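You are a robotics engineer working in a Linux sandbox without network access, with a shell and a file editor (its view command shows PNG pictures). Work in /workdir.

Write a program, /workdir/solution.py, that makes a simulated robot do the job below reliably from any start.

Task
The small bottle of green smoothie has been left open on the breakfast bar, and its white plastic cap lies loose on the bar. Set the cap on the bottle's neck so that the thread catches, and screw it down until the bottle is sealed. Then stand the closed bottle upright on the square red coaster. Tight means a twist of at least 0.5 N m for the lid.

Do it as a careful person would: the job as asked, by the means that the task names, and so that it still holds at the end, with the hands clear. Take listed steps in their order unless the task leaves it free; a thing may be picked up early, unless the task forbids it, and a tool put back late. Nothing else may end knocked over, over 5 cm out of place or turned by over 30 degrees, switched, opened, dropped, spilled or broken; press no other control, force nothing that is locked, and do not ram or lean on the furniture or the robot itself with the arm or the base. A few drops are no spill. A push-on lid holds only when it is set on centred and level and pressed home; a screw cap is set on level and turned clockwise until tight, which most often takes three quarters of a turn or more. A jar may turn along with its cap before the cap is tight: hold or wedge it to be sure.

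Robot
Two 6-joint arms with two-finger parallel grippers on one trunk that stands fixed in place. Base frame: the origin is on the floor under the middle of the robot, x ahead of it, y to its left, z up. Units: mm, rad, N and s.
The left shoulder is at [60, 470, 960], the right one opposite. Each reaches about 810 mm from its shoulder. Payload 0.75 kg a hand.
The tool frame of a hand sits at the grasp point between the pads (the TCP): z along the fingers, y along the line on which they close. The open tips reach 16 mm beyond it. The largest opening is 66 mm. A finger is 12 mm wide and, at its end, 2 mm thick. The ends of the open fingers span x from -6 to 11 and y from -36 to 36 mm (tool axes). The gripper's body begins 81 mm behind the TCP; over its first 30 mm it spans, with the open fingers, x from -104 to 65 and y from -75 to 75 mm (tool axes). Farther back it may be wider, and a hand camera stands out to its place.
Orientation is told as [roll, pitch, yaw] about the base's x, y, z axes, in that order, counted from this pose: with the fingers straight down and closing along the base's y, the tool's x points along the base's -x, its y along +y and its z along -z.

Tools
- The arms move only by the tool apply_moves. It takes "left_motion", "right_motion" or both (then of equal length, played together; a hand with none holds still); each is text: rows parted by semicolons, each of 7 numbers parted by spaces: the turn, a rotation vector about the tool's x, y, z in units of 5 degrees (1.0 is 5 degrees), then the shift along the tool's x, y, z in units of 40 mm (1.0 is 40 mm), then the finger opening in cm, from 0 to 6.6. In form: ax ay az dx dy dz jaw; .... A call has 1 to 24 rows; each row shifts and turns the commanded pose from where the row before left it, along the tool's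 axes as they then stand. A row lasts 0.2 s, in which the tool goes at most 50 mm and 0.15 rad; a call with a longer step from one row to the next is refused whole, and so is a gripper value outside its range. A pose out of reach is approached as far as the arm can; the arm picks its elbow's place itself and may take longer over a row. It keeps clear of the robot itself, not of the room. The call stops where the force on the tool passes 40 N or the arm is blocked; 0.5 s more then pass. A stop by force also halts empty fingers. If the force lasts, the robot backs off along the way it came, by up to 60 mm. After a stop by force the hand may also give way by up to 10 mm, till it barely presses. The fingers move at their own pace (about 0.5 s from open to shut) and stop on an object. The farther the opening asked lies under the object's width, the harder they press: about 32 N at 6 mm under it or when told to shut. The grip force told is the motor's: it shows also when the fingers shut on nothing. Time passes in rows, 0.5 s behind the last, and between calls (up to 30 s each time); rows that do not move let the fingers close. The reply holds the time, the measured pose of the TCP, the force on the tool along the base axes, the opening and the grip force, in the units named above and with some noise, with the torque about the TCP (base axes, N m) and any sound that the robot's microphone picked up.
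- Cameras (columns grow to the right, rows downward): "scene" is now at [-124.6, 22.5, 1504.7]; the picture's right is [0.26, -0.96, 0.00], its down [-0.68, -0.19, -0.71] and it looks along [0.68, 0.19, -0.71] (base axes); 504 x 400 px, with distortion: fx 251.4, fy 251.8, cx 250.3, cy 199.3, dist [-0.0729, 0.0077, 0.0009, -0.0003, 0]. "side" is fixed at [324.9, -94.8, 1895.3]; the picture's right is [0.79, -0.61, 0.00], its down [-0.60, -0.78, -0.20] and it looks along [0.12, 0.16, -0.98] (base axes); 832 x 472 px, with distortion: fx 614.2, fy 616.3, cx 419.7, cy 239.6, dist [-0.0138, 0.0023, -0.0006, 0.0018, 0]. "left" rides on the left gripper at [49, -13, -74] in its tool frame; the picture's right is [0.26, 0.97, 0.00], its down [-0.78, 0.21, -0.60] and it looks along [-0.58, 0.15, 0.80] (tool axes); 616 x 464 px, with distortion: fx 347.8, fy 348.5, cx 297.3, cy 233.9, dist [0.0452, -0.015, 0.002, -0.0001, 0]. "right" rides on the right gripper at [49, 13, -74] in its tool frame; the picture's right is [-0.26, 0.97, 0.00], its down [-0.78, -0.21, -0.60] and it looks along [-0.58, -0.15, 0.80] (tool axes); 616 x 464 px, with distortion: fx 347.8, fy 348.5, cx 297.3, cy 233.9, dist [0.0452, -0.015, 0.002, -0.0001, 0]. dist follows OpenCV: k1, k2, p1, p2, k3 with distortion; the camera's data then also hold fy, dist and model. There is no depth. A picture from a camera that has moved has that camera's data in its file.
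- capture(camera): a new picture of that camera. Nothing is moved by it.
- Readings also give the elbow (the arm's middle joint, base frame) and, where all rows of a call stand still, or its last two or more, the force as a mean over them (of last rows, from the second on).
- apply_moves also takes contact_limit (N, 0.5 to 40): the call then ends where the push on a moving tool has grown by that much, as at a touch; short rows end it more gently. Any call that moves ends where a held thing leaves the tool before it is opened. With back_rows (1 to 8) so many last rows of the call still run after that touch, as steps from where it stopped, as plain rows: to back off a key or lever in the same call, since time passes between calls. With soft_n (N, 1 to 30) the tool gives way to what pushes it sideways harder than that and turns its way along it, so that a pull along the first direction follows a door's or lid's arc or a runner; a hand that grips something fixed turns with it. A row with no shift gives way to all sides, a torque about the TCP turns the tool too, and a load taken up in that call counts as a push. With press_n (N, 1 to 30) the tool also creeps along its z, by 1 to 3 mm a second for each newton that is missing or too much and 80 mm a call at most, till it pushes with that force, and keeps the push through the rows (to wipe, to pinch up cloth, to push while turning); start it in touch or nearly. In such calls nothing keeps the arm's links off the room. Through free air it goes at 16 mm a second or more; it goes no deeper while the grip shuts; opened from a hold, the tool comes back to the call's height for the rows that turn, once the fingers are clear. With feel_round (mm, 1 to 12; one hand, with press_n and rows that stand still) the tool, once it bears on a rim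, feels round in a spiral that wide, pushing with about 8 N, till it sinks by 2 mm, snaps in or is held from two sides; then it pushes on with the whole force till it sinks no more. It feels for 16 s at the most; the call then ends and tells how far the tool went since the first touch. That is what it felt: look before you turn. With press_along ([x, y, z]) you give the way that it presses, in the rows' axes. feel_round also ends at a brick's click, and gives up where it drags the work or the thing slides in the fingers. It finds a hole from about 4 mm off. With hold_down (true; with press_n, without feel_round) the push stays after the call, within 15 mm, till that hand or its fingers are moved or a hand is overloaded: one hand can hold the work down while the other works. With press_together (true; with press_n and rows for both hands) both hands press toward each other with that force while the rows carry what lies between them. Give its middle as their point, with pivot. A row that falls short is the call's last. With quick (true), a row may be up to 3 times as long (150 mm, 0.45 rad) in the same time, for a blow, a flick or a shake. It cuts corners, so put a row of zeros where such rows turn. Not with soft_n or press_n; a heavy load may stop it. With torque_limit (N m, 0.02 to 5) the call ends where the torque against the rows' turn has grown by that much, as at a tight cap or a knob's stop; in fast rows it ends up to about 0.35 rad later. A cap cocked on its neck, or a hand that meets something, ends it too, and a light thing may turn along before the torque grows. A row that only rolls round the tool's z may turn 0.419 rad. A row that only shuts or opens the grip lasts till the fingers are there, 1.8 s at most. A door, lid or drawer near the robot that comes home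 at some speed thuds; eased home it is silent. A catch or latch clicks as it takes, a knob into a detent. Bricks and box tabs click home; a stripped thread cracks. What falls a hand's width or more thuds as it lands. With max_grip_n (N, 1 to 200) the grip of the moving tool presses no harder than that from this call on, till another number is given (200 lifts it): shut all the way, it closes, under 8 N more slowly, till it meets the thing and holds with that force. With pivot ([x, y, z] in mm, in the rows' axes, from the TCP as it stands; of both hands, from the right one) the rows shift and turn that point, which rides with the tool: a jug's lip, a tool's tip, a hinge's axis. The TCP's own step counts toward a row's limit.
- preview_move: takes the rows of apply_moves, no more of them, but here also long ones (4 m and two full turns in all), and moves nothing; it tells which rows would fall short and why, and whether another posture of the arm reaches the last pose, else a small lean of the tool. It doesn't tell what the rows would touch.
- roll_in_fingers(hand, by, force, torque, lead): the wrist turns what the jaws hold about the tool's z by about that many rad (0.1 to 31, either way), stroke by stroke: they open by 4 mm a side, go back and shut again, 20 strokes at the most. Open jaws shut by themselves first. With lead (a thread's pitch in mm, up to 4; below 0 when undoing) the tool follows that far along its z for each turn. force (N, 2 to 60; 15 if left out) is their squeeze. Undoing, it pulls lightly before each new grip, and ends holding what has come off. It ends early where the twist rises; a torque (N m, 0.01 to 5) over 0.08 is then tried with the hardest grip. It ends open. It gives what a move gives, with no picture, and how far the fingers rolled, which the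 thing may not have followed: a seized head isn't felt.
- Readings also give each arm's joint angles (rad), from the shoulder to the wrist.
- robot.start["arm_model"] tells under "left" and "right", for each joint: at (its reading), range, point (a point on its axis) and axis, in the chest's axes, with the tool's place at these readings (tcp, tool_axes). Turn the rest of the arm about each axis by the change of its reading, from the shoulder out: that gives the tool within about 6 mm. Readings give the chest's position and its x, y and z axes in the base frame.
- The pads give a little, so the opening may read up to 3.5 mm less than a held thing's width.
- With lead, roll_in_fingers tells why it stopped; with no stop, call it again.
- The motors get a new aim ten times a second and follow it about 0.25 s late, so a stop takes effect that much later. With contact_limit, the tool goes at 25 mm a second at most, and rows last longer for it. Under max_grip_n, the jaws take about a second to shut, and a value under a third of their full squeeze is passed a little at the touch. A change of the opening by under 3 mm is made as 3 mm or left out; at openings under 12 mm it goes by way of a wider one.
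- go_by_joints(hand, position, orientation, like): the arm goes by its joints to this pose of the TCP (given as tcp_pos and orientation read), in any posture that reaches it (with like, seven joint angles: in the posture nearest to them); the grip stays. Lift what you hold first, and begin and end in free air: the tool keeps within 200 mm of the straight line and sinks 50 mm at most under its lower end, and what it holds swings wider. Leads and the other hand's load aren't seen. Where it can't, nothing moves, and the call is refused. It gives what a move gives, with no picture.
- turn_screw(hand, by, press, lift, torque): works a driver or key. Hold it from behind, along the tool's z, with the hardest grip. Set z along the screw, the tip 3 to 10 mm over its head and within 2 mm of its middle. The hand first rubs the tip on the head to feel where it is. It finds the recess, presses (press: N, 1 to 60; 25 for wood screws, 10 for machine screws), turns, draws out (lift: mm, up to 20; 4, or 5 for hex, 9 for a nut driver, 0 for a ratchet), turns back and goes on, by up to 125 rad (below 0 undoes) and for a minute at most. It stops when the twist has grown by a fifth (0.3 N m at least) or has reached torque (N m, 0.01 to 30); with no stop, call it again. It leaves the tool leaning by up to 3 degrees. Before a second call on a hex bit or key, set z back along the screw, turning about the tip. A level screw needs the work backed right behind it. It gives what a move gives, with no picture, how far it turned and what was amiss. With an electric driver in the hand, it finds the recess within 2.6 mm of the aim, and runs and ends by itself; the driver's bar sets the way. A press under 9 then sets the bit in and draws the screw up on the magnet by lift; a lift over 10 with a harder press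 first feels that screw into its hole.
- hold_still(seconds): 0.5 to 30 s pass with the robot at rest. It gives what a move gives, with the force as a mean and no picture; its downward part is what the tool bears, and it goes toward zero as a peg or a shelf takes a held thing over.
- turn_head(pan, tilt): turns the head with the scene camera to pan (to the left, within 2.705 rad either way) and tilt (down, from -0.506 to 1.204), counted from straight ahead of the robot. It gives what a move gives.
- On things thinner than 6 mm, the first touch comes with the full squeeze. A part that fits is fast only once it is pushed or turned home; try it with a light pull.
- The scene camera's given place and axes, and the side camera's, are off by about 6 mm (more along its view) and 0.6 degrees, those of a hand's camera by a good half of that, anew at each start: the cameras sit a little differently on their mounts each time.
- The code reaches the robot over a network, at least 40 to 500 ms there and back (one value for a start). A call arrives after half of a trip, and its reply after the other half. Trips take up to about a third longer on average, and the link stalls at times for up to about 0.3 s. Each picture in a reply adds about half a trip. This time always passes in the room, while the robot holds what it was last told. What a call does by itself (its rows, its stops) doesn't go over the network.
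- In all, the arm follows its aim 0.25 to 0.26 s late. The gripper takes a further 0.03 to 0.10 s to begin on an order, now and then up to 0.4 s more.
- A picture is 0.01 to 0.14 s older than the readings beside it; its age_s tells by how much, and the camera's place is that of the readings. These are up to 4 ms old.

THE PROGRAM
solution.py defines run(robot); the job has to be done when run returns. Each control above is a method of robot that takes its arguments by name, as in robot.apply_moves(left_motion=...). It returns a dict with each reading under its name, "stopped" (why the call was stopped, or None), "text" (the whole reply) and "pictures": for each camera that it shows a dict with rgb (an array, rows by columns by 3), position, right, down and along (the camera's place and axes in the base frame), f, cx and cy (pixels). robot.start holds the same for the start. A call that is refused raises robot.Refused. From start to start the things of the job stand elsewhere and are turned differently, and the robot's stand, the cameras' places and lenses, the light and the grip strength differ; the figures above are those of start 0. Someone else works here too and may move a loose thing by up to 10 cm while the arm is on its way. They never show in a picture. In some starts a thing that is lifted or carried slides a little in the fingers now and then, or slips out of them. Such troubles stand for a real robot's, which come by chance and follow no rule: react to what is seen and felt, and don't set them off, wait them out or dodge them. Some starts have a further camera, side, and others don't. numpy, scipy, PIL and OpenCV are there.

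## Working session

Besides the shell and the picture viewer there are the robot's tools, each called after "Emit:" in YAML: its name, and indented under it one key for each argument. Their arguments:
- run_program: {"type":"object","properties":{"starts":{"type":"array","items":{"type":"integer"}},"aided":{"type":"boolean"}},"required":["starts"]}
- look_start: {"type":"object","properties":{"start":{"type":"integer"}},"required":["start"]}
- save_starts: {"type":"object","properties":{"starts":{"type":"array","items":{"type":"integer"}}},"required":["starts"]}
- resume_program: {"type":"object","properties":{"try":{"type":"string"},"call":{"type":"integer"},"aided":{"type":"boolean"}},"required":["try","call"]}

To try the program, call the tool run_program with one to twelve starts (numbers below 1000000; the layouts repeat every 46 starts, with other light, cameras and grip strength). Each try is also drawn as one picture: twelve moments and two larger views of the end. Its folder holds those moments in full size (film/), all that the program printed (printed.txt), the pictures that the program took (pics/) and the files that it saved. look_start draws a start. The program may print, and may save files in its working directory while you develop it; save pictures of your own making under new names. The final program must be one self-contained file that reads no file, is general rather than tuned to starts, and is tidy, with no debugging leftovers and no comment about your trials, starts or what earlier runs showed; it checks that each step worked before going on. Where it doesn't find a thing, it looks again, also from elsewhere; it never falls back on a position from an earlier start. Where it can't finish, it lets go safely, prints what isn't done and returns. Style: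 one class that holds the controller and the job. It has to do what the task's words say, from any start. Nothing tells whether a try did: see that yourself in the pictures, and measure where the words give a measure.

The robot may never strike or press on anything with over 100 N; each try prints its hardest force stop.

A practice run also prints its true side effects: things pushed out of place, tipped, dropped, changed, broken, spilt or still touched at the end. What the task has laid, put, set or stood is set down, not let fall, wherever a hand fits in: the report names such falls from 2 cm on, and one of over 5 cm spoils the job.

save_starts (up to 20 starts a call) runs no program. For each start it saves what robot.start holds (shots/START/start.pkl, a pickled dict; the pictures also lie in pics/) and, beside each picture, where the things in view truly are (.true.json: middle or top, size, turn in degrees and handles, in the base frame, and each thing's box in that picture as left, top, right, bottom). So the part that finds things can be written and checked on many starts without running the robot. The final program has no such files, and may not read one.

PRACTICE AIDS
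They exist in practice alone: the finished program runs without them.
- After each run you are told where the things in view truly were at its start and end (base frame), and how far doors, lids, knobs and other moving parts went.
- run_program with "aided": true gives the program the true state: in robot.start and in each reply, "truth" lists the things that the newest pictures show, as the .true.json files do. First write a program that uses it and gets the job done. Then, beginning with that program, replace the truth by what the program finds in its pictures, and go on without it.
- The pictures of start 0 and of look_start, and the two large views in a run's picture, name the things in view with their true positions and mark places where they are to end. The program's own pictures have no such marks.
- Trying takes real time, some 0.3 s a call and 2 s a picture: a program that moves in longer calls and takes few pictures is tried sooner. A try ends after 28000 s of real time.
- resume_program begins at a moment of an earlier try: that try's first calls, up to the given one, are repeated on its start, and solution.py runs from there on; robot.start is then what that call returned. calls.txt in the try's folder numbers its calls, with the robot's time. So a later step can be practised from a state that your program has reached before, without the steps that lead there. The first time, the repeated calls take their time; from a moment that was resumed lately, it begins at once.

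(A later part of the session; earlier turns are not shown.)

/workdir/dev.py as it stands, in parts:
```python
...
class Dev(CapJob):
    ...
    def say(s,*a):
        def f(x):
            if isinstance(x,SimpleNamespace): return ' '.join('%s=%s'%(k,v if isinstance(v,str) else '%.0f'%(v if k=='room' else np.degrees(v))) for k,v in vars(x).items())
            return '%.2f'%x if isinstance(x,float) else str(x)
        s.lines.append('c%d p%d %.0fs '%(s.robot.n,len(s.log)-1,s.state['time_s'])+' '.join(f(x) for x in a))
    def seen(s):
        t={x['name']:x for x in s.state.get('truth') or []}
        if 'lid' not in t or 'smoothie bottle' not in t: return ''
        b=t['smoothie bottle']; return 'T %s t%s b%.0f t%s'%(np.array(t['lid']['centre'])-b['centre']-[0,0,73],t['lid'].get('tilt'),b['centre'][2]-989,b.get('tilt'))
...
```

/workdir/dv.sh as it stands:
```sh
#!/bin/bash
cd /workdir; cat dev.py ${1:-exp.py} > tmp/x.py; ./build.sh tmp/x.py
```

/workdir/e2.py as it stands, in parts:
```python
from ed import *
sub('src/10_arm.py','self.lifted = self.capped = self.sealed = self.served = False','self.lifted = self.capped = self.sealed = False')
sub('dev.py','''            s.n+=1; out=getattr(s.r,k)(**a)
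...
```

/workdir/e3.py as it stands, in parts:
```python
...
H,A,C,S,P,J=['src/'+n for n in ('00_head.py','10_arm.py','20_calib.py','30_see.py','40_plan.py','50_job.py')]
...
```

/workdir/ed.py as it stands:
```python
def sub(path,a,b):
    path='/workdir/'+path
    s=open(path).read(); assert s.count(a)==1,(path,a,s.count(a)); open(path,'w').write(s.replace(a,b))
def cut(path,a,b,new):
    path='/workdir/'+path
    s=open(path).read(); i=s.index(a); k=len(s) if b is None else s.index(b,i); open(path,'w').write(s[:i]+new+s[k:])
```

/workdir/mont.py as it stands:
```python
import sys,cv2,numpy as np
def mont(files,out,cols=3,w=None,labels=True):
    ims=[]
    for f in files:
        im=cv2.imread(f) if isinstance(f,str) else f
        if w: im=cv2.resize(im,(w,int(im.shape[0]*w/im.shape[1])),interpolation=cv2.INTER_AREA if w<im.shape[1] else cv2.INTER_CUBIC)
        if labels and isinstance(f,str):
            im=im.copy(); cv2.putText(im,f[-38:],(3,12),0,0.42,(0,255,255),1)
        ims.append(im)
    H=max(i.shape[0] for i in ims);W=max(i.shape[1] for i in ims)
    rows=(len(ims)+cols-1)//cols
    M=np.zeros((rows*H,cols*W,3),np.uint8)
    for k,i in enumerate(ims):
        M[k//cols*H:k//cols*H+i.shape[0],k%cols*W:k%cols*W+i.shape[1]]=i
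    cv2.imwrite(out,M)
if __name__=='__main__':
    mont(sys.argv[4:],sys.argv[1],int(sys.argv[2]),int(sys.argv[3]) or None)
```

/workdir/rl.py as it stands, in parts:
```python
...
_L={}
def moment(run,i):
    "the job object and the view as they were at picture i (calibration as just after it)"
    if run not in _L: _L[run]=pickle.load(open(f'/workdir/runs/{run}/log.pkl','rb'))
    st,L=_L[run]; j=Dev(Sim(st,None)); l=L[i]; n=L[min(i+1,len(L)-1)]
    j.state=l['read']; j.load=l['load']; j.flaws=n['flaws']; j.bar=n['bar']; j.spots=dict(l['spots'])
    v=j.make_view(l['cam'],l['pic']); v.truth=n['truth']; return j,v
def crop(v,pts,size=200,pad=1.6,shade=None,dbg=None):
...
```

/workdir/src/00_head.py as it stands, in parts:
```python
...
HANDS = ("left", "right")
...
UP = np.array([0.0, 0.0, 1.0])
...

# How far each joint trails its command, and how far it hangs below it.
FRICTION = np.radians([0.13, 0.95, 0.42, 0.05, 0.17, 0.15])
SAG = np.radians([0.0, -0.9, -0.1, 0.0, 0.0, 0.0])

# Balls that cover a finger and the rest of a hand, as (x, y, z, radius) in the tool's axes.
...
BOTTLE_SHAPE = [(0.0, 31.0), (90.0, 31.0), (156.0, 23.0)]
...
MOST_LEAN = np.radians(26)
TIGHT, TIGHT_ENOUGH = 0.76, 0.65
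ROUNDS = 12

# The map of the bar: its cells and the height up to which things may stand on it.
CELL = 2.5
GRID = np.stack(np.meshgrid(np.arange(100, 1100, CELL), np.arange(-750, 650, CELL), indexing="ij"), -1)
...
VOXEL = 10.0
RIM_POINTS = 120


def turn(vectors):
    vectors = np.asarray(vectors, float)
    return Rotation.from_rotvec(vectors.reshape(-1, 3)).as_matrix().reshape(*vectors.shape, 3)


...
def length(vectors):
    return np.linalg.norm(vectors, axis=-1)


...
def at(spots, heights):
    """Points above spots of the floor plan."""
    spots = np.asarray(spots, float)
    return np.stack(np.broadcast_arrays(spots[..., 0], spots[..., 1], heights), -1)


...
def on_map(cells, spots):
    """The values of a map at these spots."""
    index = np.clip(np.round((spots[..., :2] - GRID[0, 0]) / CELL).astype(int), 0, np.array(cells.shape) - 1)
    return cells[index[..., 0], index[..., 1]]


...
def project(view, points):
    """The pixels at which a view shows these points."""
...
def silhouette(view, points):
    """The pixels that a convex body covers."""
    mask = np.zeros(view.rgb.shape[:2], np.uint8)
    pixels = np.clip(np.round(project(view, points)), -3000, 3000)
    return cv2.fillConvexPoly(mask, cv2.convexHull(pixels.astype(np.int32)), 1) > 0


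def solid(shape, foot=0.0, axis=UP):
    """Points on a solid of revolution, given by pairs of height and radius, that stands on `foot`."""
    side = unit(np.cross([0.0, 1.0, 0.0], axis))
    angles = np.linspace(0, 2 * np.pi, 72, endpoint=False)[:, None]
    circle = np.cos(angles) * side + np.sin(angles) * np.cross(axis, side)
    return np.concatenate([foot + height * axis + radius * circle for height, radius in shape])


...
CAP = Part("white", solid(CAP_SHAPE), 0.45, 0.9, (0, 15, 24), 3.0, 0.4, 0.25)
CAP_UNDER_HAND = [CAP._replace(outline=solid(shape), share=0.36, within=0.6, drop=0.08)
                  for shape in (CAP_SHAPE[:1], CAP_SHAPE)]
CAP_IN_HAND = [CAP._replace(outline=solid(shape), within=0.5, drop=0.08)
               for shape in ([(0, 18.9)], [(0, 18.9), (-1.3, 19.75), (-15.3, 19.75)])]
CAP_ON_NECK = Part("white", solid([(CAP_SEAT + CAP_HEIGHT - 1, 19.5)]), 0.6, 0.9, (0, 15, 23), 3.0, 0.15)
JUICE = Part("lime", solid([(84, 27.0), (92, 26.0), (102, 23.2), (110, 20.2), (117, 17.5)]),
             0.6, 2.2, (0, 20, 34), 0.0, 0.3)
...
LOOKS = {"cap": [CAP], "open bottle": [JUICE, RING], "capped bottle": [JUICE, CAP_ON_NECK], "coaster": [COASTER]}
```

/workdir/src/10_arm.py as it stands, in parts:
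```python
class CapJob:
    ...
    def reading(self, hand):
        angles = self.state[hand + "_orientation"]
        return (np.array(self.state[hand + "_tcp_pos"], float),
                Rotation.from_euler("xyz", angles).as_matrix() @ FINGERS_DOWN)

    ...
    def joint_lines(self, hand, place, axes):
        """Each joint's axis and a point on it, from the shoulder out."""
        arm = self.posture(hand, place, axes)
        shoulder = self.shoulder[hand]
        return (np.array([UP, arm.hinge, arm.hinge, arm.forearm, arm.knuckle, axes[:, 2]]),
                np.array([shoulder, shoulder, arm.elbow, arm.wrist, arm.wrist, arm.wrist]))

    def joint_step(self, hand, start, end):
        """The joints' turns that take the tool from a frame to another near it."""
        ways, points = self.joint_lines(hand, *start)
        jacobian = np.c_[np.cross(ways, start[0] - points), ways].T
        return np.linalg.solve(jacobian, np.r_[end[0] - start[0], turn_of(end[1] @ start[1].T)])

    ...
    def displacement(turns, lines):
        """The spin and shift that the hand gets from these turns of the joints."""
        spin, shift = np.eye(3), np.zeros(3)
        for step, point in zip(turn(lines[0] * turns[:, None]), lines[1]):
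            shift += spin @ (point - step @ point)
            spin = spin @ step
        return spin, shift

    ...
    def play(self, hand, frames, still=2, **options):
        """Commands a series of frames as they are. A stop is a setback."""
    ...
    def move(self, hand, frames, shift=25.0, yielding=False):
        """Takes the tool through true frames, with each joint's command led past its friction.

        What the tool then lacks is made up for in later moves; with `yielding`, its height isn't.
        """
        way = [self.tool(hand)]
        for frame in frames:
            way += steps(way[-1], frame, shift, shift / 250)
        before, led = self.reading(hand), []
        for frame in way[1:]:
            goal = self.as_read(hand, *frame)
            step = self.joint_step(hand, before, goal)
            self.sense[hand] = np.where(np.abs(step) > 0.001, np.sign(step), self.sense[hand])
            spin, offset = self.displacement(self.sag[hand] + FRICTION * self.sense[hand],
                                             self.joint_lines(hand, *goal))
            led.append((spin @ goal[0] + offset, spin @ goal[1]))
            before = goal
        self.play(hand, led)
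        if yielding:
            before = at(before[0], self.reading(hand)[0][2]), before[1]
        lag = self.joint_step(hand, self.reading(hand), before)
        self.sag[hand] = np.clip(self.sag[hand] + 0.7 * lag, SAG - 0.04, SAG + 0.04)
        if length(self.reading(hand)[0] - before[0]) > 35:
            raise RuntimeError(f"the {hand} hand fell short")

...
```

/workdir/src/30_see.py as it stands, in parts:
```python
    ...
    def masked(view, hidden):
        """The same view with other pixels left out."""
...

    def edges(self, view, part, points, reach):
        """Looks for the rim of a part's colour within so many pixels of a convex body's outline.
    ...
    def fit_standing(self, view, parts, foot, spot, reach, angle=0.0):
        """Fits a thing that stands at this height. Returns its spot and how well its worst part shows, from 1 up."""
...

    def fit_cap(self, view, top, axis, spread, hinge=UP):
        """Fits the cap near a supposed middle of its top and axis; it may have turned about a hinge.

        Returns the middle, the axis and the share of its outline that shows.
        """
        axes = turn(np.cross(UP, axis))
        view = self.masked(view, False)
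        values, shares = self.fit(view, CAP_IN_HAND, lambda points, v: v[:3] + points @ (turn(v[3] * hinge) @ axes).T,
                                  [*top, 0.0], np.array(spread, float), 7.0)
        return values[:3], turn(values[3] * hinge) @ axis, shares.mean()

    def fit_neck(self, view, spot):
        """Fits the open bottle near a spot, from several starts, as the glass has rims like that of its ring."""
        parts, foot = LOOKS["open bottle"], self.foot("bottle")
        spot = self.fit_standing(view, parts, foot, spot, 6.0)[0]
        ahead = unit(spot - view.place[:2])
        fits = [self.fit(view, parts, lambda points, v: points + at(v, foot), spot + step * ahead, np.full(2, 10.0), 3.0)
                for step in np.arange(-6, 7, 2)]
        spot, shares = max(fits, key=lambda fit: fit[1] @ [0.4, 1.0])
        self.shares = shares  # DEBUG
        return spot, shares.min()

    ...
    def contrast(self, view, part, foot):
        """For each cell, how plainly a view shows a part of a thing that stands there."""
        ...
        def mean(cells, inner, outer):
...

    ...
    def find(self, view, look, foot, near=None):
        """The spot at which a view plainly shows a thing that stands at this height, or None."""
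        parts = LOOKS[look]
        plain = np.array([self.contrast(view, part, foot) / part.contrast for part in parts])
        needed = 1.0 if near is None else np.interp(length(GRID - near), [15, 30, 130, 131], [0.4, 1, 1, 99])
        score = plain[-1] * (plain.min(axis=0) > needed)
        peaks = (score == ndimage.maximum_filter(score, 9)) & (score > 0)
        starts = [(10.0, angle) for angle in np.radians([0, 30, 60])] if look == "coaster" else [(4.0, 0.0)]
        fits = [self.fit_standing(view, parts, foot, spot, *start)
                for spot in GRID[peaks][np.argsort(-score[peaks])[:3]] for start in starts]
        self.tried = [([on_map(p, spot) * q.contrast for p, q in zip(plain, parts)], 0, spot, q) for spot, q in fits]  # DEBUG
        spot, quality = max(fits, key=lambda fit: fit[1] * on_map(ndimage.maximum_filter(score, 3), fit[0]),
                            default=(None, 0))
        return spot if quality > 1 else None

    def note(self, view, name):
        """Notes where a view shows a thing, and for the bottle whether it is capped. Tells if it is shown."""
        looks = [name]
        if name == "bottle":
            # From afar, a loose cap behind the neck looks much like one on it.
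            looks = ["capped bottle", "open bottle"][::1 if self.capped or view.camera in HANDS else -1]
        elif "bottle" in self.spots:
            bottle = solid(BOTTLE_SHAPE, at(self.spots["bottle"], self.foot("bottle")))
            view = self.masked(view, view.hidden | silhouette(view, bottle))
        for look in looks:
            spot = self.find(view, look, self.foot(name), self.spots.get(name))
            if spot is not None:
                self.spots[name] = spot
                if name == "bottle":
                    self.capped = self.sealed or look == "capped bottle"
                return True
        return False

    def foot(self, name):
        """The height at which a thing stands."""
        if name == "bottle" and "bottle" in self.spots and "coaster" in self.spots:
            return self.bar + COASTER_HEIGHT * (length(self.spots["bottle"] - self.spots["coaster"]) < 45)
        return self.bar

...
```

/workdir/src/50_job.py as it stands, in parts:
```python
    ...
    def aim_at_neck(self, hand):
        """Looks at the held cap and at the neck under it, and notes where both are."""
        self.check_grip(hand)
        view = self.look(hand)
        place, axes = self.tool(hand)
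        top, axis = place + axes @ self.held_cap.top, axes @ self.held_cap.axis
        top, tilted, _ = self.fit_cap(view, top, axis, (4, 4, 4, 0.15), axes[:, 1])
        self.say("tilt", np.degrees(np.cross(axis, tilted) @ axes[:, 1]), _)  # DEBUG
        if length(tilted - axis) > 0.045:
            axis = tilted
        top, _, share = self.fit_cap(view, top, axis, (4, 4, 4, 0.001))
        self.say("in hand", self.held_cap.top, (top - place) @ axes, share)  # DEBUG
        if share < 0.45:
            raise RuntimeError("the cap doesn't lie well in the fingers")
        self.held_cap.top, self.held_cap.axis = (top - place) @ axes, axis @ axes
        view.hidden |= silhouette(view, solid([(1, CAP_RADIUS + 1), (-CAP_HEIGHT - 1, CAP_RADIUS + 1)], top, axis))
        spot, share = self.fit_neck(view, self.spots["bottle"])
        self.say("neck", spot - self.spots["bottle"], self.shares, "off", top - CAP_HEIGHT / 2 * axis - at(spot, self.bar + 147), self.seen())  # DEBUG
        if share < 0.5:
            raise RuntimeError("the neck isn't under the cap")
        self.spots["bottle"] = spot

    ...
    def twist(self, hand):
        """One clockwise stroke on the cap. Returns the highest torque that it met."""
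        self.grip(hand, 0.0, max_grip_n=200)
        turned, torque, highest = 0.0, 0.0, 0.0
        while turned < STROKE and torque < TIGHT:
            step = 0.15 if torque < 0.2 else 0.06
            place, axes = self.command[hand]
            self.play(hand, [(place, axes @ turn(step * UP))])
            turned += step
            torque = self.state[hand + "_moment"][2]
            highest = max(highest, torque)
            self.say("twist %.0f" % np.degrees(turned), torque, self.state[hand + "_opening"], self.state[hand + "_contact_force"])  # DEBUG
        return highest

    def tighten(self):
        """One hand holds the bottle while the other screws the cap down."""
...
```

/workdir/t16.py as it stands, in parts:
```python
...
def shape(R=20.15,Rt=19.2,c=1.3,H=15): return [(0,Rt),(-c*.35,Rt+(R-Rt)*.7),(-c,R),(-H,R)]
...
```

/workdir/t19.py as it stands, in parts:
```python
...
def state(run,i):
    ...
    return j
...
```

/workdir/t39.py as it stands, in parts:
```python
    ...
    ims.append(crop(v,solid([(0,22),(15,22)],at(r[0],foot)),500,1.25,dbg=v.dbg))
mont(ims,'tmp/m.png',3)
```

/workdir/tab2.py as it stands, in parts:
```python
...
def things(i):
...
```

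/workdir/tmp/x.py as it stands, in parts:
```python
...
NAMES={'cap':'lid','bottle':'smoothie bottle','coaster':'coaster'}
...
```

```bash
cd /workdir && cp -r src tmp/src_023 && python3 - <<'E'
from ed import *
# cap fit
cut('src/30_see.py','    def fit_cap(','    def fit_neck(','''    def fit_cap(self, view, top, axis, hinge):
        """Fits the held cap near a supposed middle of its top and axis; it may have tipped about a hinge.

        Returns the middle, the axis and the share of its outline that shows.
        """
        axes = turn(np.cross(UP, axis))
        view = self.masked(view, False)

        def fit(guess, give, reach):
            return self.fit(view, CAP_IN_HAND, lambda points, v: v[:3] + points @ (turn(v[3] * hinge) @ axes).T,
                            guess, np.array([4, 4, 4, give]), reach)

        rough = [fit([*top, tip], 0.001, 7.0) for tip in (0.0, -0.2, 0.2)]
        values, shares = max((fit(values, 0.15, 2.5) for values, _ in rough), key=lambda fit: fit[1].mean())
        if abs(values[3]) < 0.045:
            values, shares = rough[0]
        return values[:3], turn(values[3] * hinge) @ axis, shares.mean()

''')
cut('src/50_job.py','        top, axis = place + axes @ self.held_cap.top','        if share < 0.45:','''        top, axis, share = self.fit_cap(view, place + axes @ self.held_cap.top, axes @ self.held_cap.axis, axes[:, 1])
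        self.say("tilt", np.degrees(np.cross(axes @ self.held_cap.axis, axis) @ axes[:, 1]), share)  # DEBUG
        self.say("in hand", self.held_cap.top, (top - place) @ axes, share)  # DEBUG
''')
sub('src/00_head.py','share=0.36, within=0.6,','share=0.36, within=0.8,')
sub('src/00_head.py','''# How far each joint trails its command, and how far it hangs below it.
FRICTION = np.radians([0.13, 0.95, 0.42, 0.05, 0.17, 0.15])
SAG = np.radians([0.0, -0.9, -0.1, 0.0, 0.0, 0.0])
''','''# How far each joint trails its command, how far it hangs below it, and by how much that may vary.
FRICTION = np.radians([0.13, 0.95, 0.42, 0.05, 0.17, 0.15])
SAG = np.radians([0.0, -0.9, -0.1, 0.0, 0.0, 0.0])
SAG_RANGE = 0.025
''')
cut('src/10_arm.py','        lag = self.joint_step(hand, self.reading(hand), before)','        if length(self.reading(hand)[0] - before[0]) > 35','''        lag = self.sag[hand] + 0.7 * self.joint_step(hand, self.reading(hand), before)
        self.sag[hand] = np.clip(lag, SAG - SAG_RANGE, SAG + SAG_RANGE)
        # More than that isn't sag: an arm that can't follow its command moves the command itself.
        spin, offset = self.displacement(self.sag[hand] - lag, self.joint_lines(hand, *before))
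        self.command[hand] = spin @ self.command[hand][0] + offset, spin @ self.command[hand][1]
        self.overflow(hand, self.sag[hand] - lag)  # DEBUG
''')
sub('dev.py','    def seen(s):','''    def overflow(s,h,x):
        if np.abs(x).max()>0.002: s.say('overflow',h,100*x)
    def seen(s):''')
sub('src/50_job.py','''# DEBUG
        return highest
''','''# DEBUG
        place, axes = self.command[hand]
        self.play(hand, [(place, axes @ turn(-WRIST_GIVE * torque * UP))])
        self.say("eased", self.state[hand + "_moment"][2])  # DEBUG
        return highest
''')
sub('src/50_job.py','''"""One clockwise stroke on the cap. Returns the highest torque that it met."""''','''"""One clockwise stroke on the cap, eased off at its end. Returns the highest torque that it met."""''')
sub('src/00_head.py','TIGHT, TIGHT_ENOUGH = 0.76, 0.65\n','TIGHT, TIGHT_ENOUGH = 0.76, 0.65\nWRIST_GIVE = 0.05\n')
E
grep -n "0.4)" src/30_see.py; ls t2*.py t3*.py; head -30 t28.py
```

```text
70:                                   values, loss="cauchy", f_scale=max(stage / 4, 0.4), x_scale=spread).x
123:        seen = (sample(~view.hidden, pixels) > 0.99) & (unit(view.place - points)[..., 2] > 0.4)
136:        return (inside - part.evenness * scatter - mean(flat, beyond, beyond + 5)[0]) * (cover > 0.4)
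t2.py
t20.py
t21.py
t22.py
t23.py
t24.py
t25.py
t26.py
t27.py
t28.py
t29.py
t3.py
t30.py
t31.py
t32.py
t33.py
t34.py
t35.py
t36.py
t37.py
t38.py
t39.py
from rl import *
from rl import _L
import re,os
def overs(pat):
    for d in sorted(glob.glob('runs/'+pat)):
        run=d[5:]; C=pickle.load(open(d+'/calls.pkl','rb')); L=open(d+'/say.txt').read().splitlines()
        for k,l in enumerate(L):
            if 'over cap' in l:
                c,i=map(int,re.match(r'c(\d+) p(\d+)',l).groups())
                T={x['name']:x for x in C[c-1][3]['truth']}
                j,v=moment(run,i); h=v.camera
                if 'lid' not in T: continue
                yield run,i,j,v,np.array(T['lid']['centre'])+[0,0,7.5],l
        del _L[run]
if not os.path.exists('tmp/over.pkl'):
    D=[]
    for pat in ('020*','022*'):
        for run,i,j,v,top,l in overs(pat):
            v.rgb=v.rgb.astype(np.uint8); D.append((run,i,j.tool(v.camera),j.bar,v,top,l))
    pickle.dump(D,open('tmp/over.pkl','wb'))
D=pickle.load(open('tmp/over.pkl','rb'))
for d in D: d[4].rgb=d[4].rgb.astype(np.float32)
j,_=moment('022_start1',3)
def fit(self, view, parts, pose, guess, spread, reach):
    values = guess = np.array(guess, float)
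    pixel = view.lens[0, 0] / length(pose(parts[0].outline, guess).mean(axis=0) - view.place)
    allowed = [max(1.5, pixel * part.within) for part in parts]
    for stage in reach * np.array([1, 0.6, 0.3, 0.15]):
        view.dbg = []  # DEBUG
        rims = [self.edges(view, part.colour, pose(part.outline, values), max(2, pixel * max(stage, 1.5 * part.within))) for part in parts]
```

```bash
cd /workdir && sed -i 's/(unit(view.place - points)\[..., 2\] > 0.4)$/(unit(view.place - points)[..., 2] > LOWEST_SIGHT)/' src/30_see.py && python3 - <<'E'
from ed import *
sub('src/00_head.py','RIM_POINTS = 120\n','RIM_POINTS = 120\nLOWEST_SIGHT = 0.25\n')
E
./dv.sh; cat fake.py | head -20; cat > t43.py <<'E'
from rl import *
import glob,rl,sys,fake,solution as S
pat=sys.argv[1]
for f in sorted(glob.glob(f'runs/{pat}_start*/say.txt')):
    run=f.split('/')[1]; done=set()
    for l in open(f):
        w=l.split()
        if len(w)>5 and w[3]=='note' and w[4] in HANDS:
            p=int(w[1][1:]); name=w[5]
            if (p,name) in done: continue
            done.add((p,name)); j,v=moment(run,p); T=v.truth.get(NAMES[name])
            if T is None: continue
            cap='capped' in l; res=[]
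            for low in (0.4,0.25):
              for hint in (1,0):
                S.LOWEST_SIGHT=low; j.capped=cap; j.spots=dict(rl._L[run][1][p]['spots'])
                if not hint: j.spots.pop(name,None)
                r=CapJob.note(j,v,name); res.append('-' if not r else ('%.0f%s'%(length(j.spots[name]-T['centre'][:2]),'' if j.capped==cap else '!')))
            bad=any(r=='-' or '!' in r or float(r)>9 for r in res)
            print('BAD' if bad else 'ok',run,p,w[4],name,cap,res,flush=True)
    rl._L.clear()
E
(python3 t43.py 022 > tmp/a.txt & python3 t43.py 023 > tmp/b.txt; wait); cat tmp/a.txt tmp/b.txt | grep -c ok; grep -h BAD tmp/a.txt tmp/b.txt
```

```text
# kinematic stand-in for the robot, to catch code errors offline
from lib import *
exec(open('/workdir/dev.py').read())
class Sim:
    Refused=ValueError
    def __init__(s,start,pics): s.start=start; s.st=dict(start); s.pics=pics; s.calls=0
    def apply_moves(s,**k):
        s.calls+=1
        for h in HANDS:
            if h+'_motion' in k:
                p=np.array(s.st[h+'_tcp_pos'],float); R=Rotation.from_euler('xyz',s.st[h+'_orientation']).as_matrix()@FINGERS_DOWN
                for row in k[h+'_motion'].split(';'):
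                    r=np.array(row.split(),float); p=p+R@r[3:6]*40; R=R@turn(r[:3]*np.radians(5))
                s.st={**s.st,h+'_tcp_pos':p,h+'_orientation':Rotation.from_matrix(R@FINGERS_DOWN).as_euler('xyz')}
        return s.st
    def turn_head(s,**k): return s.st
    def capture(s,camera): return {'pictures':{camera:s.pics[camera]}}
177
BAD 022_start1 47 left cap False ['-', '-', '-', '-']
BAD 022_start1 47 left bottle False ['-', '-', '-', '-']
BAD 022_start1 51 left cap False ['-', '-', '-', '-']
BAD 022_start1 51 left bottle False ['-', '-', '-', '-']
BAD 022_start1 52 right cap False ['-', '-', '-', '-']
BAD 022_start1 52 right bottle False ['-', '-', '-', '-']
BAD 022_start1 53 left cap False ['-', '-', '-', '-']
BAD 022_start1 53 left bottle False ['-', '-', '-', '-']
BAD 022_start1 54 right cap False ['-', '-', '-', '-']
BAD 022_start1 54 right bottle False ['-', '-', '-', '-']
BAD 022_start1 55 left bottle False ['-', '-', '-', '-']
BAD 022_start1 61 left bottle True ['-', '4!', '-', '4!']
BAD 022_start1 69 left coaster True ['-', '-', '-', '-']
BAD 022_start14 12 left bottle False ['11', '11', '11', '11']
BAD 022_start14 32 left cap False ['10', '10', '10', '10']
BAD 022_start14 43 left coaster True ['10', '10', '10', '10']
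BAD 022_start14 44 left bottle True ['10', '10', '10', '10']
BAD 022_start16 37 left bottle False ['2', '-', '2', '-']
BAD 022_start16 42 left bottle True ['-', '2!', '-', '2!']
BAD 022_start16 50 left coaster True ['-', '-', '-', '-']
BAD 022_start3 45 right coaster True ['-', '-', '-', '-']
BAD 022_start9 12 right bottle False ['12', '12', '12', '12']
BAD 022_start9 47 left coaster True ['-', '-', '-', '-']
BAD 022_start9 48 left coaster True ['10', '10', '10', '10']
BAD 023_start20 30 left bottle False ['-', '-', '-', '-']
BAD 023_start20 36 left bottle True ['-', '-', '-', '-']
BAD 023_start21 39 left coaster True ['-', '-', '-', '-']
BAD 023_start21 40 left coaster True ['-', '-', '-', '-']
BAD 023_start21 41 left coaster True ['12', '12', '12', '12']
BAD 023_start21 42 left bottle True ['10', '10', '10', '10']
BAD 023_start24 12 left bottle False ['-', '-', '-', '-']
BAD 023_start25 31 left bottle False ['-', '-', '-', '-']
BAD 023_start27 26 left cap False ['10', '10', '10', '10']
BAD 023_start27 38 left coaster True ['10', '10', '10', '10']
BAD 023_start27 39 left bottle True ['10', '10', '10', '10']
```

```bash
cd /workdir && cat > t44.py <<'E'
from rl import *
import sys,rl
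ims=[]
for a in sys.argv[1:]:
    run,p,name=a.split(':'); j,v=moment(run,int(p)); T=v.truth[NAMES[name.split()[-1]]]
    near=j.spots.get(name.split()[-1])
    w=v
    if 'bottle' not in name and 'bottle' in j.spots: w=j.masked(v,v.hidden|silhouette(v,solid(BOTTLE_SHAPE,at(j.spots['bottle'],j.bar))))
    r=j.find(w,name,j.bar,near); c=np.array(T['centre'][:2])
    print(a,r,near,c,[(np.round(x,2),s,round(float(q),2)) for x,_,s,q in j.tried][:3],[float(ndimage.maximum_filter(j.contrast(w,part,j.bar),9)[tuple(np.round((c-GRID[0,0])/CELL).astype(int))].round(2)) for part in LOOKS[name]])
    ims.append(crop(w,solid([(0,60),(150 if 'bottle' in name else 5,50)],at(c,j.bar)),400,1.3)); rl._L.clear()
mont(ims,'tmp/m.png',4)
E
python3 t44.py "023_start20:30:open bottle" "023_start20:36:capped bottle" 023_start21:39:coaster 023_start21:40:coaster "023_start24:12:open bottle" "023_start25:31:open bottle" "022_start16:42:capped bottle" 022_start16:50:coaster 022_start3:45:coaster 022_start9:47:coaster "022_start1:61:capped bottle" 022_start1:69:coaster
```

```text
023_start20:30:open bottle None [309.79 120.69] [303. 124.] [(array([0.25, 0.02], dtype=float32), array([296.08, 111.98]), 0.3), (array([0.17, 0.03], dtype=float32), array([320.75, 126.5 ]), 0.24)] [0.7300000190734863, 0.019999999552965164]
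023_start20:36:capped bottle None [305.11 123.86] [304. 124.] [(array([0.51, 0.46], dtype=float32), array([307.31, 122.25]), 0.97)] [0.8899999856948853, 0.46000000834465027]
023_start21:39:coaster None [586.38 237.48] [599. 235.] [] [0.0]
023_start21:40:coaster None [586.38 237.48] [599. 235.] [] [0.0]
023_start24:12:open bottle None [509.2   74.82] [511.  82.] [(array([0.8, 0.1], dtype=float32), array([500.84,  91.56]), 0.22), (array([0.27, 0.09], dtype=float32), array([484.09,  69.12]), 0.19), (array([0.3 , 0.07], dtype=float32), array([532.21,  62.06]), 0.32)] [0.8799999952316284, 0.10000000149011612]
023_start25:31:open bottle None [354.63  76.38] [362.  79.] [] [-0.0, -0.0]
022_start16:42:capped bottle None [308.95 120.  ] [307. 122.] [(array([0.39, 0.47], dtype=float32), array([308.89, 120.42]), 0.98)] [0.7900000214576721, 0.5]
022_start16:50:coaster None [614.77  98.48] [615. 100.] [] [0.0]
022_start3:45:coaster None [670.97 -83.69] [666. -84.] [] [0.0]
022_start9:47:coaster None [592.36  51.3 ] [593.  43.] [] [0.0]
022_start1:61:capped bottle None [309.37 118.21] [312. 121.] [(array([0.43, 0.36], dtype=float32), array([308.91, 117.75]), 0.99)] [0.8100000023841858, 0.3799999952316284]
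022_start1:69:coaster None [556.61   1.21] [564.   6.] [] [0.0]
```

View /workdir/tmp/m.png

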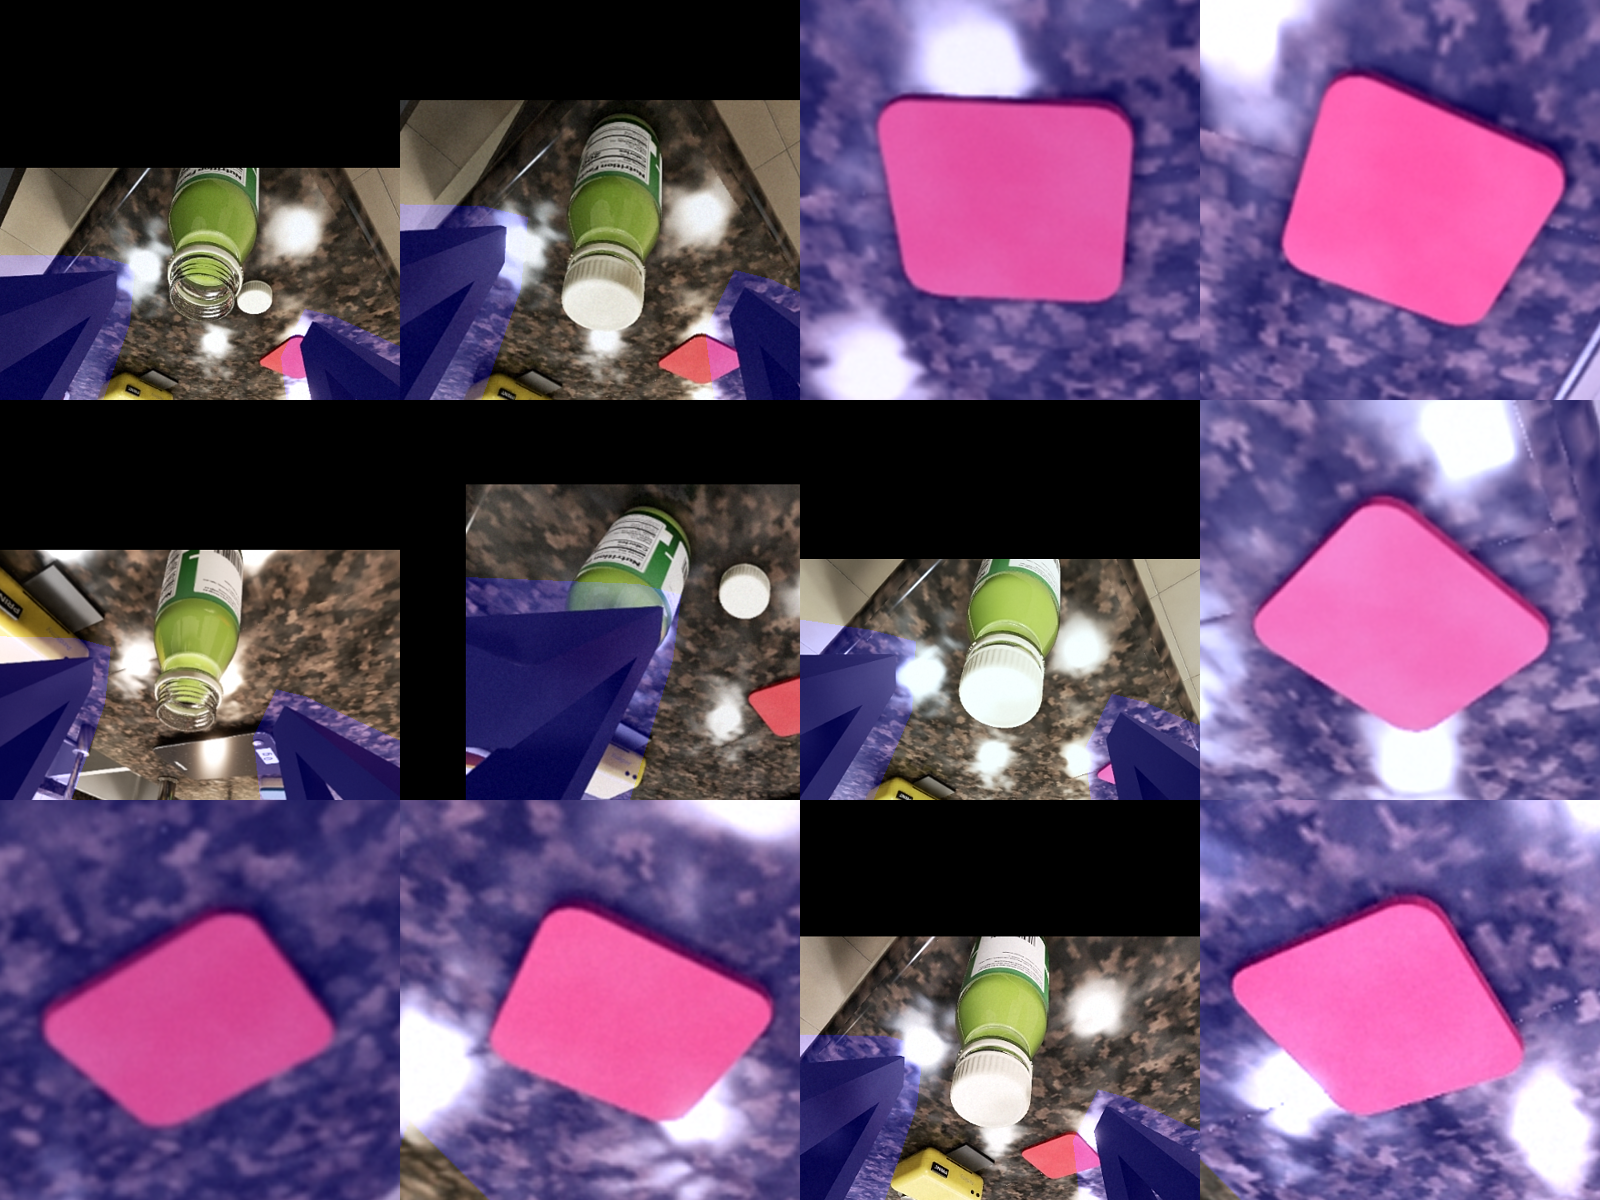

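```bash
cd /workdir && python3 - <<'E'
from ed import *
sub('src/00_head.py','''    mask = np.zeros(view.rgb.shape[:2], np.uint8)
    pixels = np.clip(np.round(project(view, points)), -3000, 3000)
    return cv2.fillConvexPoly(mask, cv2.convexHull(pixels.astype(np.int32)), 1) > 0
''','''    mask = np.zeros(view.rgb.shape[:2], np.uint8)
    points = points[(points - view.place) @ view.axes[:, 2] > 5]
    if len(points):
        pixels = np.clip(np.round(project(view, points)), -3000, 3000)
        cv2.fillConvexPoly(mask, cv2.convexHull(pixels.astype(np.int32)), 1)
    return mask > 0
''')
E
cat lib.py | head -12; cat > t45.py <<'E'
from rl import *
import sys,rl
ims=[]
for a in sys.argv[1:]:
    run,p,name=a.split(':'); j,v=moment(run,int(p)); near=j.spots['bottle']
    r=j.fit_standing(v,LOOKS[name],j.bar,near,4.0); print(a,r,j.shares,near)
    ims.append(crop(v,solid([(80,30),(155,22)],at(r[0],j.bar)),500,1.2,dbg=v.dbg)); rl._L.clear()
mont(ims,'tmp/m.png',3)
E
python3 t45.py "023_start20:30:open bottle" "023_start20:36:capped bottle" "023_start24:12:open bottle"  "022_start16:42:capped bottle" "022_start1:61:capped bottle" "022_start16:37:open bottle"
```

```text
import glob,pickle,sys,time
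src=''.join(open(f).read() for f in sorted(glob.glob('/workdir/src/*.py')))
exec(compile(src,'merged','exec'))
np.set_printoptions(precision=2,suppress=True,linewidth=190)
class Fake:
    Refused=Exception
    def __init__(s,n): s.start=pickle.load(open(f'/workdir/shots/{n}/start.pkl','rb'))
023_start20:30:open bottle (array([309.94, 117.23]), np.float64(0.7543859649122807)) [0.45 0.52] [309.79 120.69]
023_start20:36:capped bottle (array([307.31, 122.24]), np.float64(0.9375)) [0.56 0.84] [305.11 123.86]
023_start24:12:open bottle (array([511.22,  75.79]), np.float64(1.388888888888889)) [0.83 0.82] [509.2   74.82]
022_start16:42:capped bottle (array([308.89, 120.42]), np.float64(0.9824561403508771)) [0.59 0.68] [308.95 120.  ]
022_start1:61:capped bottle (array([308.92, 117.73]), np.float64(0.9722222222222223)) [0.91 0.58] [309.37 118.21]
022_start16:37:open bottle (array([309.19, 119.79]), np.float64(1.5263157894736843)) [0.92 0.87] [307.86 120.76]
```

View /workdir/tmp/m.png

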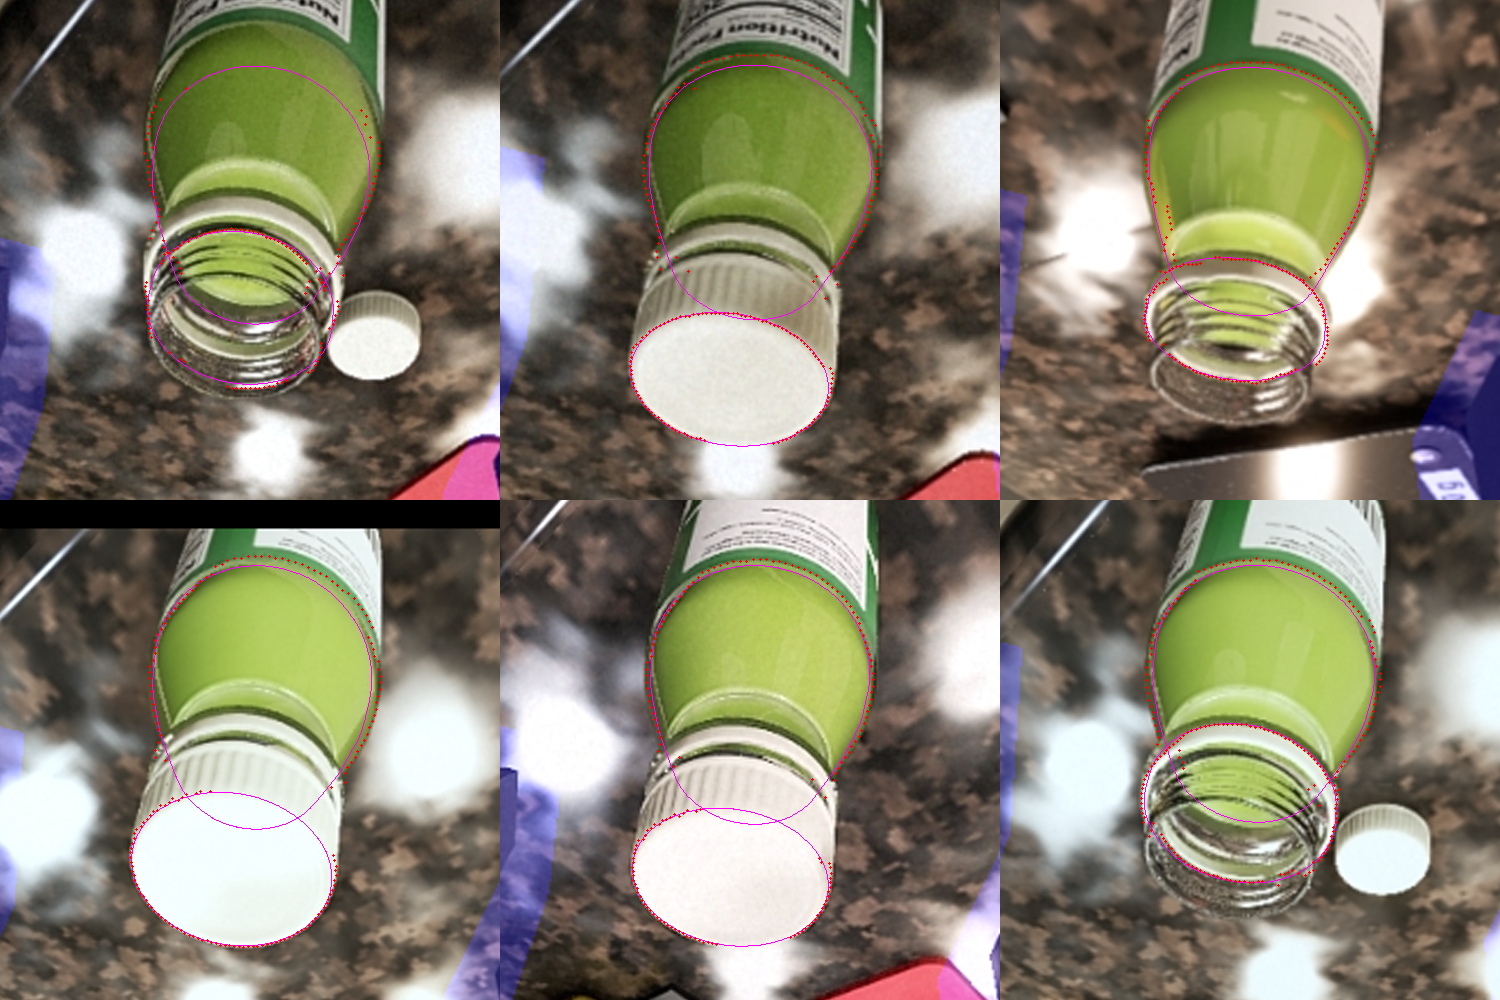

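```bash
cd /workdir && cat > t46.py <<'E'
from rl import *
import glob,rl,re
D=[]
for f in sorted(glob.glob('runs/02[23]_start*/say.txt')):
    run=f.split('/')[1]; done=set(); lines=open(f).read().split('\n'); C=pickle.load(open(f'runs/{run}/calls.pkl','rb'))
    shift=np.array(re.findall(r'\[(.*?)\]',[l for l in lines if 'map shift' in l][-1])[0].split(),float)
    for l in lines:
        w=l.split()
        if len(w)>5 and ((w[3]=='note' and w[5]=='bottle') or w[3] in('side','neck')):
            p=int(w[1][1:]); c=int(w[0][1:])
            if p in done or p==0: continue
            done.add(p); j,v=moment(run,p); T={x['name']:x for x in C[c-1][3].get('truth') or []}
            if 'smoothie bottle' not in T: continue
            b=np.array(T['smoothie bottle']['centre']); capped='lid' in T and length(np.array(T['lid']['centre'])-b-[0,0,72])<6
            if v.camera=='scene': v.place=v.place+shift
            v.rgb=v.rgb.astype(np.uint8); vars(v).pop('truth')
            D.append(SimpleNamespace(run=run,p=p,kind=w[3] if w[3]!='note' else 'scene' if v.camera=='scene' else 'hand',v=v,true=b[:2],foot=j.bar+(6 if b[2]>992 else 0),near=j.spots.get('bottle'),capped=capped,bar=j.bar))
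    rl._L.clear()
pickle.dump(D,open('tmp/bott.pkl','wb')); import collections; print(collections.Counter((d.kind,bool(d.capped)) for d in D))
E
python3 t46.py; cat > t47.py <<'E'
from rl import *
D=pickle.load(open('tmp/bott.pkl','rb')); j,_=moment('023_start25',49)
G=[]
for d in D:
    if d.kind not in('hand','neck') or d.capped or d.near is None: continue
    v=d.v; v.rgb=v.rgb.astype(np.float32); j.spots={'bottle':d.near}; j.bar=d.bar
    s,_=j.fit_neck(v,d.near)
    if j.shares[1]>0.7: G.append((d,s))
print(len(G))
for h0,r0,r1 in ((84,27,26),(83,27.5,26.5),(82,27.5,26.5),(82,28,27),(81,28,27),(83,28,27),(81,27.5,26.5)):
  for top in ([(102, 23.2), (110, 20.2), (117, 17.5)],[(102, 24), (110, 20.8), (117, 18)]):
    part=JUICE._replace(outline=solid([(h0,r0),(92,r1),*top])); R=[]
    for d,s in G:
        pts=part.outline+at(s,d.foot); d.v.dbg=[]; px=d.v.lens[0,0]/length(pts.mean(0)-d.v.place)
        g=j.edges(d.v,part,pts,px*3.3)(pts)/px; g=g[np.abs(g)<20]
        if len(g)>10: R.append((np.median(g),np.mean(np.abs(g)<1),np.mean(np.abs(g)<2.2)))
    print(h0,r0,r1,top[0],np.mean(R,0))
E
python3 t47.py
```

```text
Counter({('side', True): 104, ('hand', True): 82, ('hand', False): 64, ('side', False): 56, ('scene', False): 53, ('neck', False): 50, ('scene', True): 7})
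57
84 27 26 (102, 23.2) [-0.81  0.51  0.92]
84 27 26 (102, 24) [-0.73  0.52  0.91]
83 27.5 26.5 (102, 23.2) [-0.18  0.72  0.93]
83 27.5 26.5 (102, 24) [-0.07  0.72  0.92]
82 27.5 26.5 (102, 23.2) [0.1  0.67 0.94]
82 27.5 26.5 (102, 24) [0.24 0.67 0.93]
82 28 27 (102, 23.2) [0.5  0.59 0.94]
82 28 27 (102, 24) [0.59 0.58 0.92]
81 28 27 (102, 23.2) [0.69 0.48 0.9 ]
81 28 27 (102, 24) [0.81 0.48 0.89]
83 28 27 (102, 23.2) [0.22 0.7  0.94]
83 28 27 (102, 24) [0.3  0.7  0.93]
81 27.5 26.5 (102, 23.2) [0.33 0.55 0.94]
81 27.5 26.5 (102, 24) [0.48 0.55 0.93]
```

```bash
cd /workdir && cat > t48.py <<'E'
from rl import *
import sys,collections
D=pickle.load(open('tmp/bott.pkl','rb')); j,_=moment('023_start25',49); part=int(sys.argv[1])
for d in D[part::2]:
    if d.kind=='neck': continue
    v=d.v; v.rgb=v.rgb.astype(np.float32); j.bar=d.foot
    if d.kind=='side':
        s,q=j.fit_standing(v,[JUICE],d.foot,d.near,10.0); print('side',d.run,d.p,'%.2f'%q,'%.1f'%length(s-d.true)); continue
    out=[]
    for hint,belief in ((1,d.capped),(0,d.capped),(1,not d.capped)):
        if hint and d.near is None or (d.kind=='scene' and belief!=d.capped): out.append('x'); continue
        j.spots={'bottle':d.near} if hint else {}; j.capped=bool(belief)
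        r=CapJob.note(j,v,'bottle'); out.append('-' if not r else '%.0f%s'%(length(j.spots['bottle']-d.true),'' if j.capped==d.capped else '!'))
    cs=[on_map(j.contrast(v,CAP_ON_NECK,d.foot),j.spots['bottle'])] if 'bottle' in j.spots else [np.nan]
    print(d.kind,d.run,d.p,int(d.capped),*out,'%.2f'%cs[0],flush=True); v.rgb=None
E
cat > ev.sh <<'E'
(python3 t48.py 0 > tmp/a.txt & python3 t48.py 1 > tmp/b.txt; wait); cat tmp/a.txt tmp/b.txt > tmp/c.txt
python3 - <<'F'
import numpy as np
L=[l.split() for l in open('tmp/c.txt')]
print('side q',np.percentile([float(l[3]) for l in L if l[0]=='side'],[0,3,10,50]).round(2))
for k in('hand','scene'):
  for c in '01':
    M=[l for l in L if l[0]==k and l[3]==c]; print(k,c,len(M),'contrast',np.nanpercentile([float(l[7]) for l in M],[0,5,50,95,100]).round(2),[' '.join(l[1:]) for l in M if any(x=='-' or '!' in x or (x!='x' and float(x)>16) for x in l[4:7])])
F
E
bash ev.sh
```

```text
side q [1.29 1.33 1.42 1.6 ]
hand 0 64 contrast [-0.76 -0.64 -0.43 -0.    0.  ] ['022_start1 47 0 - - - -0.00', '022_start1 52 0 - - - -0.00', '022_start1 54 0 - - - -0.00', '022_start16 37 0 2 - 2 -0.60', '023_start20 30 0 - - - -0.64', '022_start1 51 0 - - - -0.00', '022_start1 53 0 - - - 0.00', '022_start1 55 0 - - - -0.00', '023_start24 12 0 - - - -0.55', '023_start25 31 0 - - - -0.00']
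hand 1 82 contrast [0.23 0.3  0.44 0.61 0.65] ['023_start20 36 1 - - - 0.44', '022_start1 61 1 - 4! - 0.36', '022_start16 42 1 - 2! - 0.47']
scene 0 53 contrast [-0.49 -0.4  -0.23  0.49  0.55] ['023_start26 85 0 11! 11! x 0.55', '022_start11 58 0 9! 3 x 0.24', '022_start13 63 0 6! 6! x 0.52', '022_start15 76 0 4! 4! x 0.49', '022_start16 75 0 27 27 x -0.49', '023_start21 65 0 16! 16! x 0.17', '023_start29 67 0 7! 7 x 0.25']
scene 1 7 contrast [0.27 0.29 0.56 0.61 0.61] ['023_start26 54 1 - - x nan']
```

```bash
cd /workdir && python3 - <<'E'
from ed import *
sub('src/00_head.py','solid([(84, 27.0), (92, 26.0), (102, 23.2), (110, 20.2), (117, 17.5)])','solid([(82.5, 27.6), (92, 26.6), (102, 23.5), (110, 20.4), (117, 17.5)])')
sub('src/00_head.py','19.5)]), 0.6, 0.9, (0, 15, 23), 3.0, 0.15)','19.5)]), 0.5, 0.9, (0, 15, 23), 3.0, 0.15)')
sub('src/30_see.py','''        fits = [self.fit_standing(view, parts, foot, spot, *start)
                for spot in GRID[peaks][np.argsort(-score[peaks])[:3]] for start in starts]
''','''        spots = list(GRID[peaks][np.argsort(-score[peaks])[:3]])
        if JUICE is parts[0]:
            spots += [self.fit_standing(view, [JUICE], foot, spot, 10.0)[0] for spot in spots[:1]]
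        fits = [self.fit_standing(view, parts, foot, spot, *start) for spot in spots for start in starts]
''')
sub('src/30_see.py','''        spot, quality = max(fits, key=lambda fit: fit[1] * on_map(ndimage.maximum_filter(score, 3), fit[0]),
                            default=(None, 0))
        return spot if quality > 1 else None
''','''        score = ndimage.maximum_filter(score, 5)
        return max((fit for fit in fits if fit[1] > 1 and on_map(score, fit[0]) > 0),
                   key=lambda fit: fit[1] * on_map(score, fit[0]), default=[None])[0]
''')
cut('src/30_see.py','    def note(self','    def foot(','''    def note(self, view, name):
        """Notes where a view shows a thing, and for the bottle whether it is capped. Tells if it is shown."""
        looks, foot = [name], self.foot(name)
        # From afar, a loose cap behind the neck looks much like one on it.
        trusted = self.capped or view.camera in HANDS
        if name == "bottle":
            looks = ["capped bottle", "open bottle"][::1 if trusted else -1]
        elif "bottle" in self.spots:
            bottle = solid(BOTTLE_SHAPE, at(self.spots["bottle"], self.foot("bottle")))
            view = self.masked(view, view.hidden | silhouette(view, bottle))
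        for look in looks:
            spot = self.find(view, look, foot, self.spots.get(name))
            if spot is not None:
                self.spots[name] = spot
                if name == "bottle":
                    white = on_map(self.contrast(view, CAP_ON_NECK, foot), spot) > CAP_ON_NECK.contrast
                    self.capped = self.sealed or look == "capped bottle" or bool(trusted and white)
                return True
        return False

''')
E
bash ev.sh
```

```text
side q [1.24 1.33 1.42 1.6 ]
hand 0 64 contrast [-0.8  -0.64 -0.43 -0.    0.  ] ['022_start1 47 0 - - - -0.00', '022_start1 52 0 - - - -0.00', '022_start1 54 0 - - - -0.00', '022_start16 37 0 2 - 2 -0.60', '023_start20 30 0 - - - -0.64', '022_start1 51 0 - - - -0.00', '022_start1 53 0 - - - 0.00', '022_start1 55 0 - - - -0.00', '023_start24 12 0 6 - 6 -0.62', '023_start25 31 0 - - - -0.00']
hand 1 82 contrast [0.23 0.3  0.44 0.6  0.65] []
scene 0 53 contrast [-0.62 -0.44 -0.22  0.43  0.5 ] ['022_start10 69 0 31 31 x -0.48', '022_start14 62 0 30 11 x 0.27', '022_start16 75 0 27 27 x -0.62', '023_start21 65 0 15! 15! x 0.17']
scene 1 7 contrast [0.18 0.21 0.56 0.61 0.61] []
```

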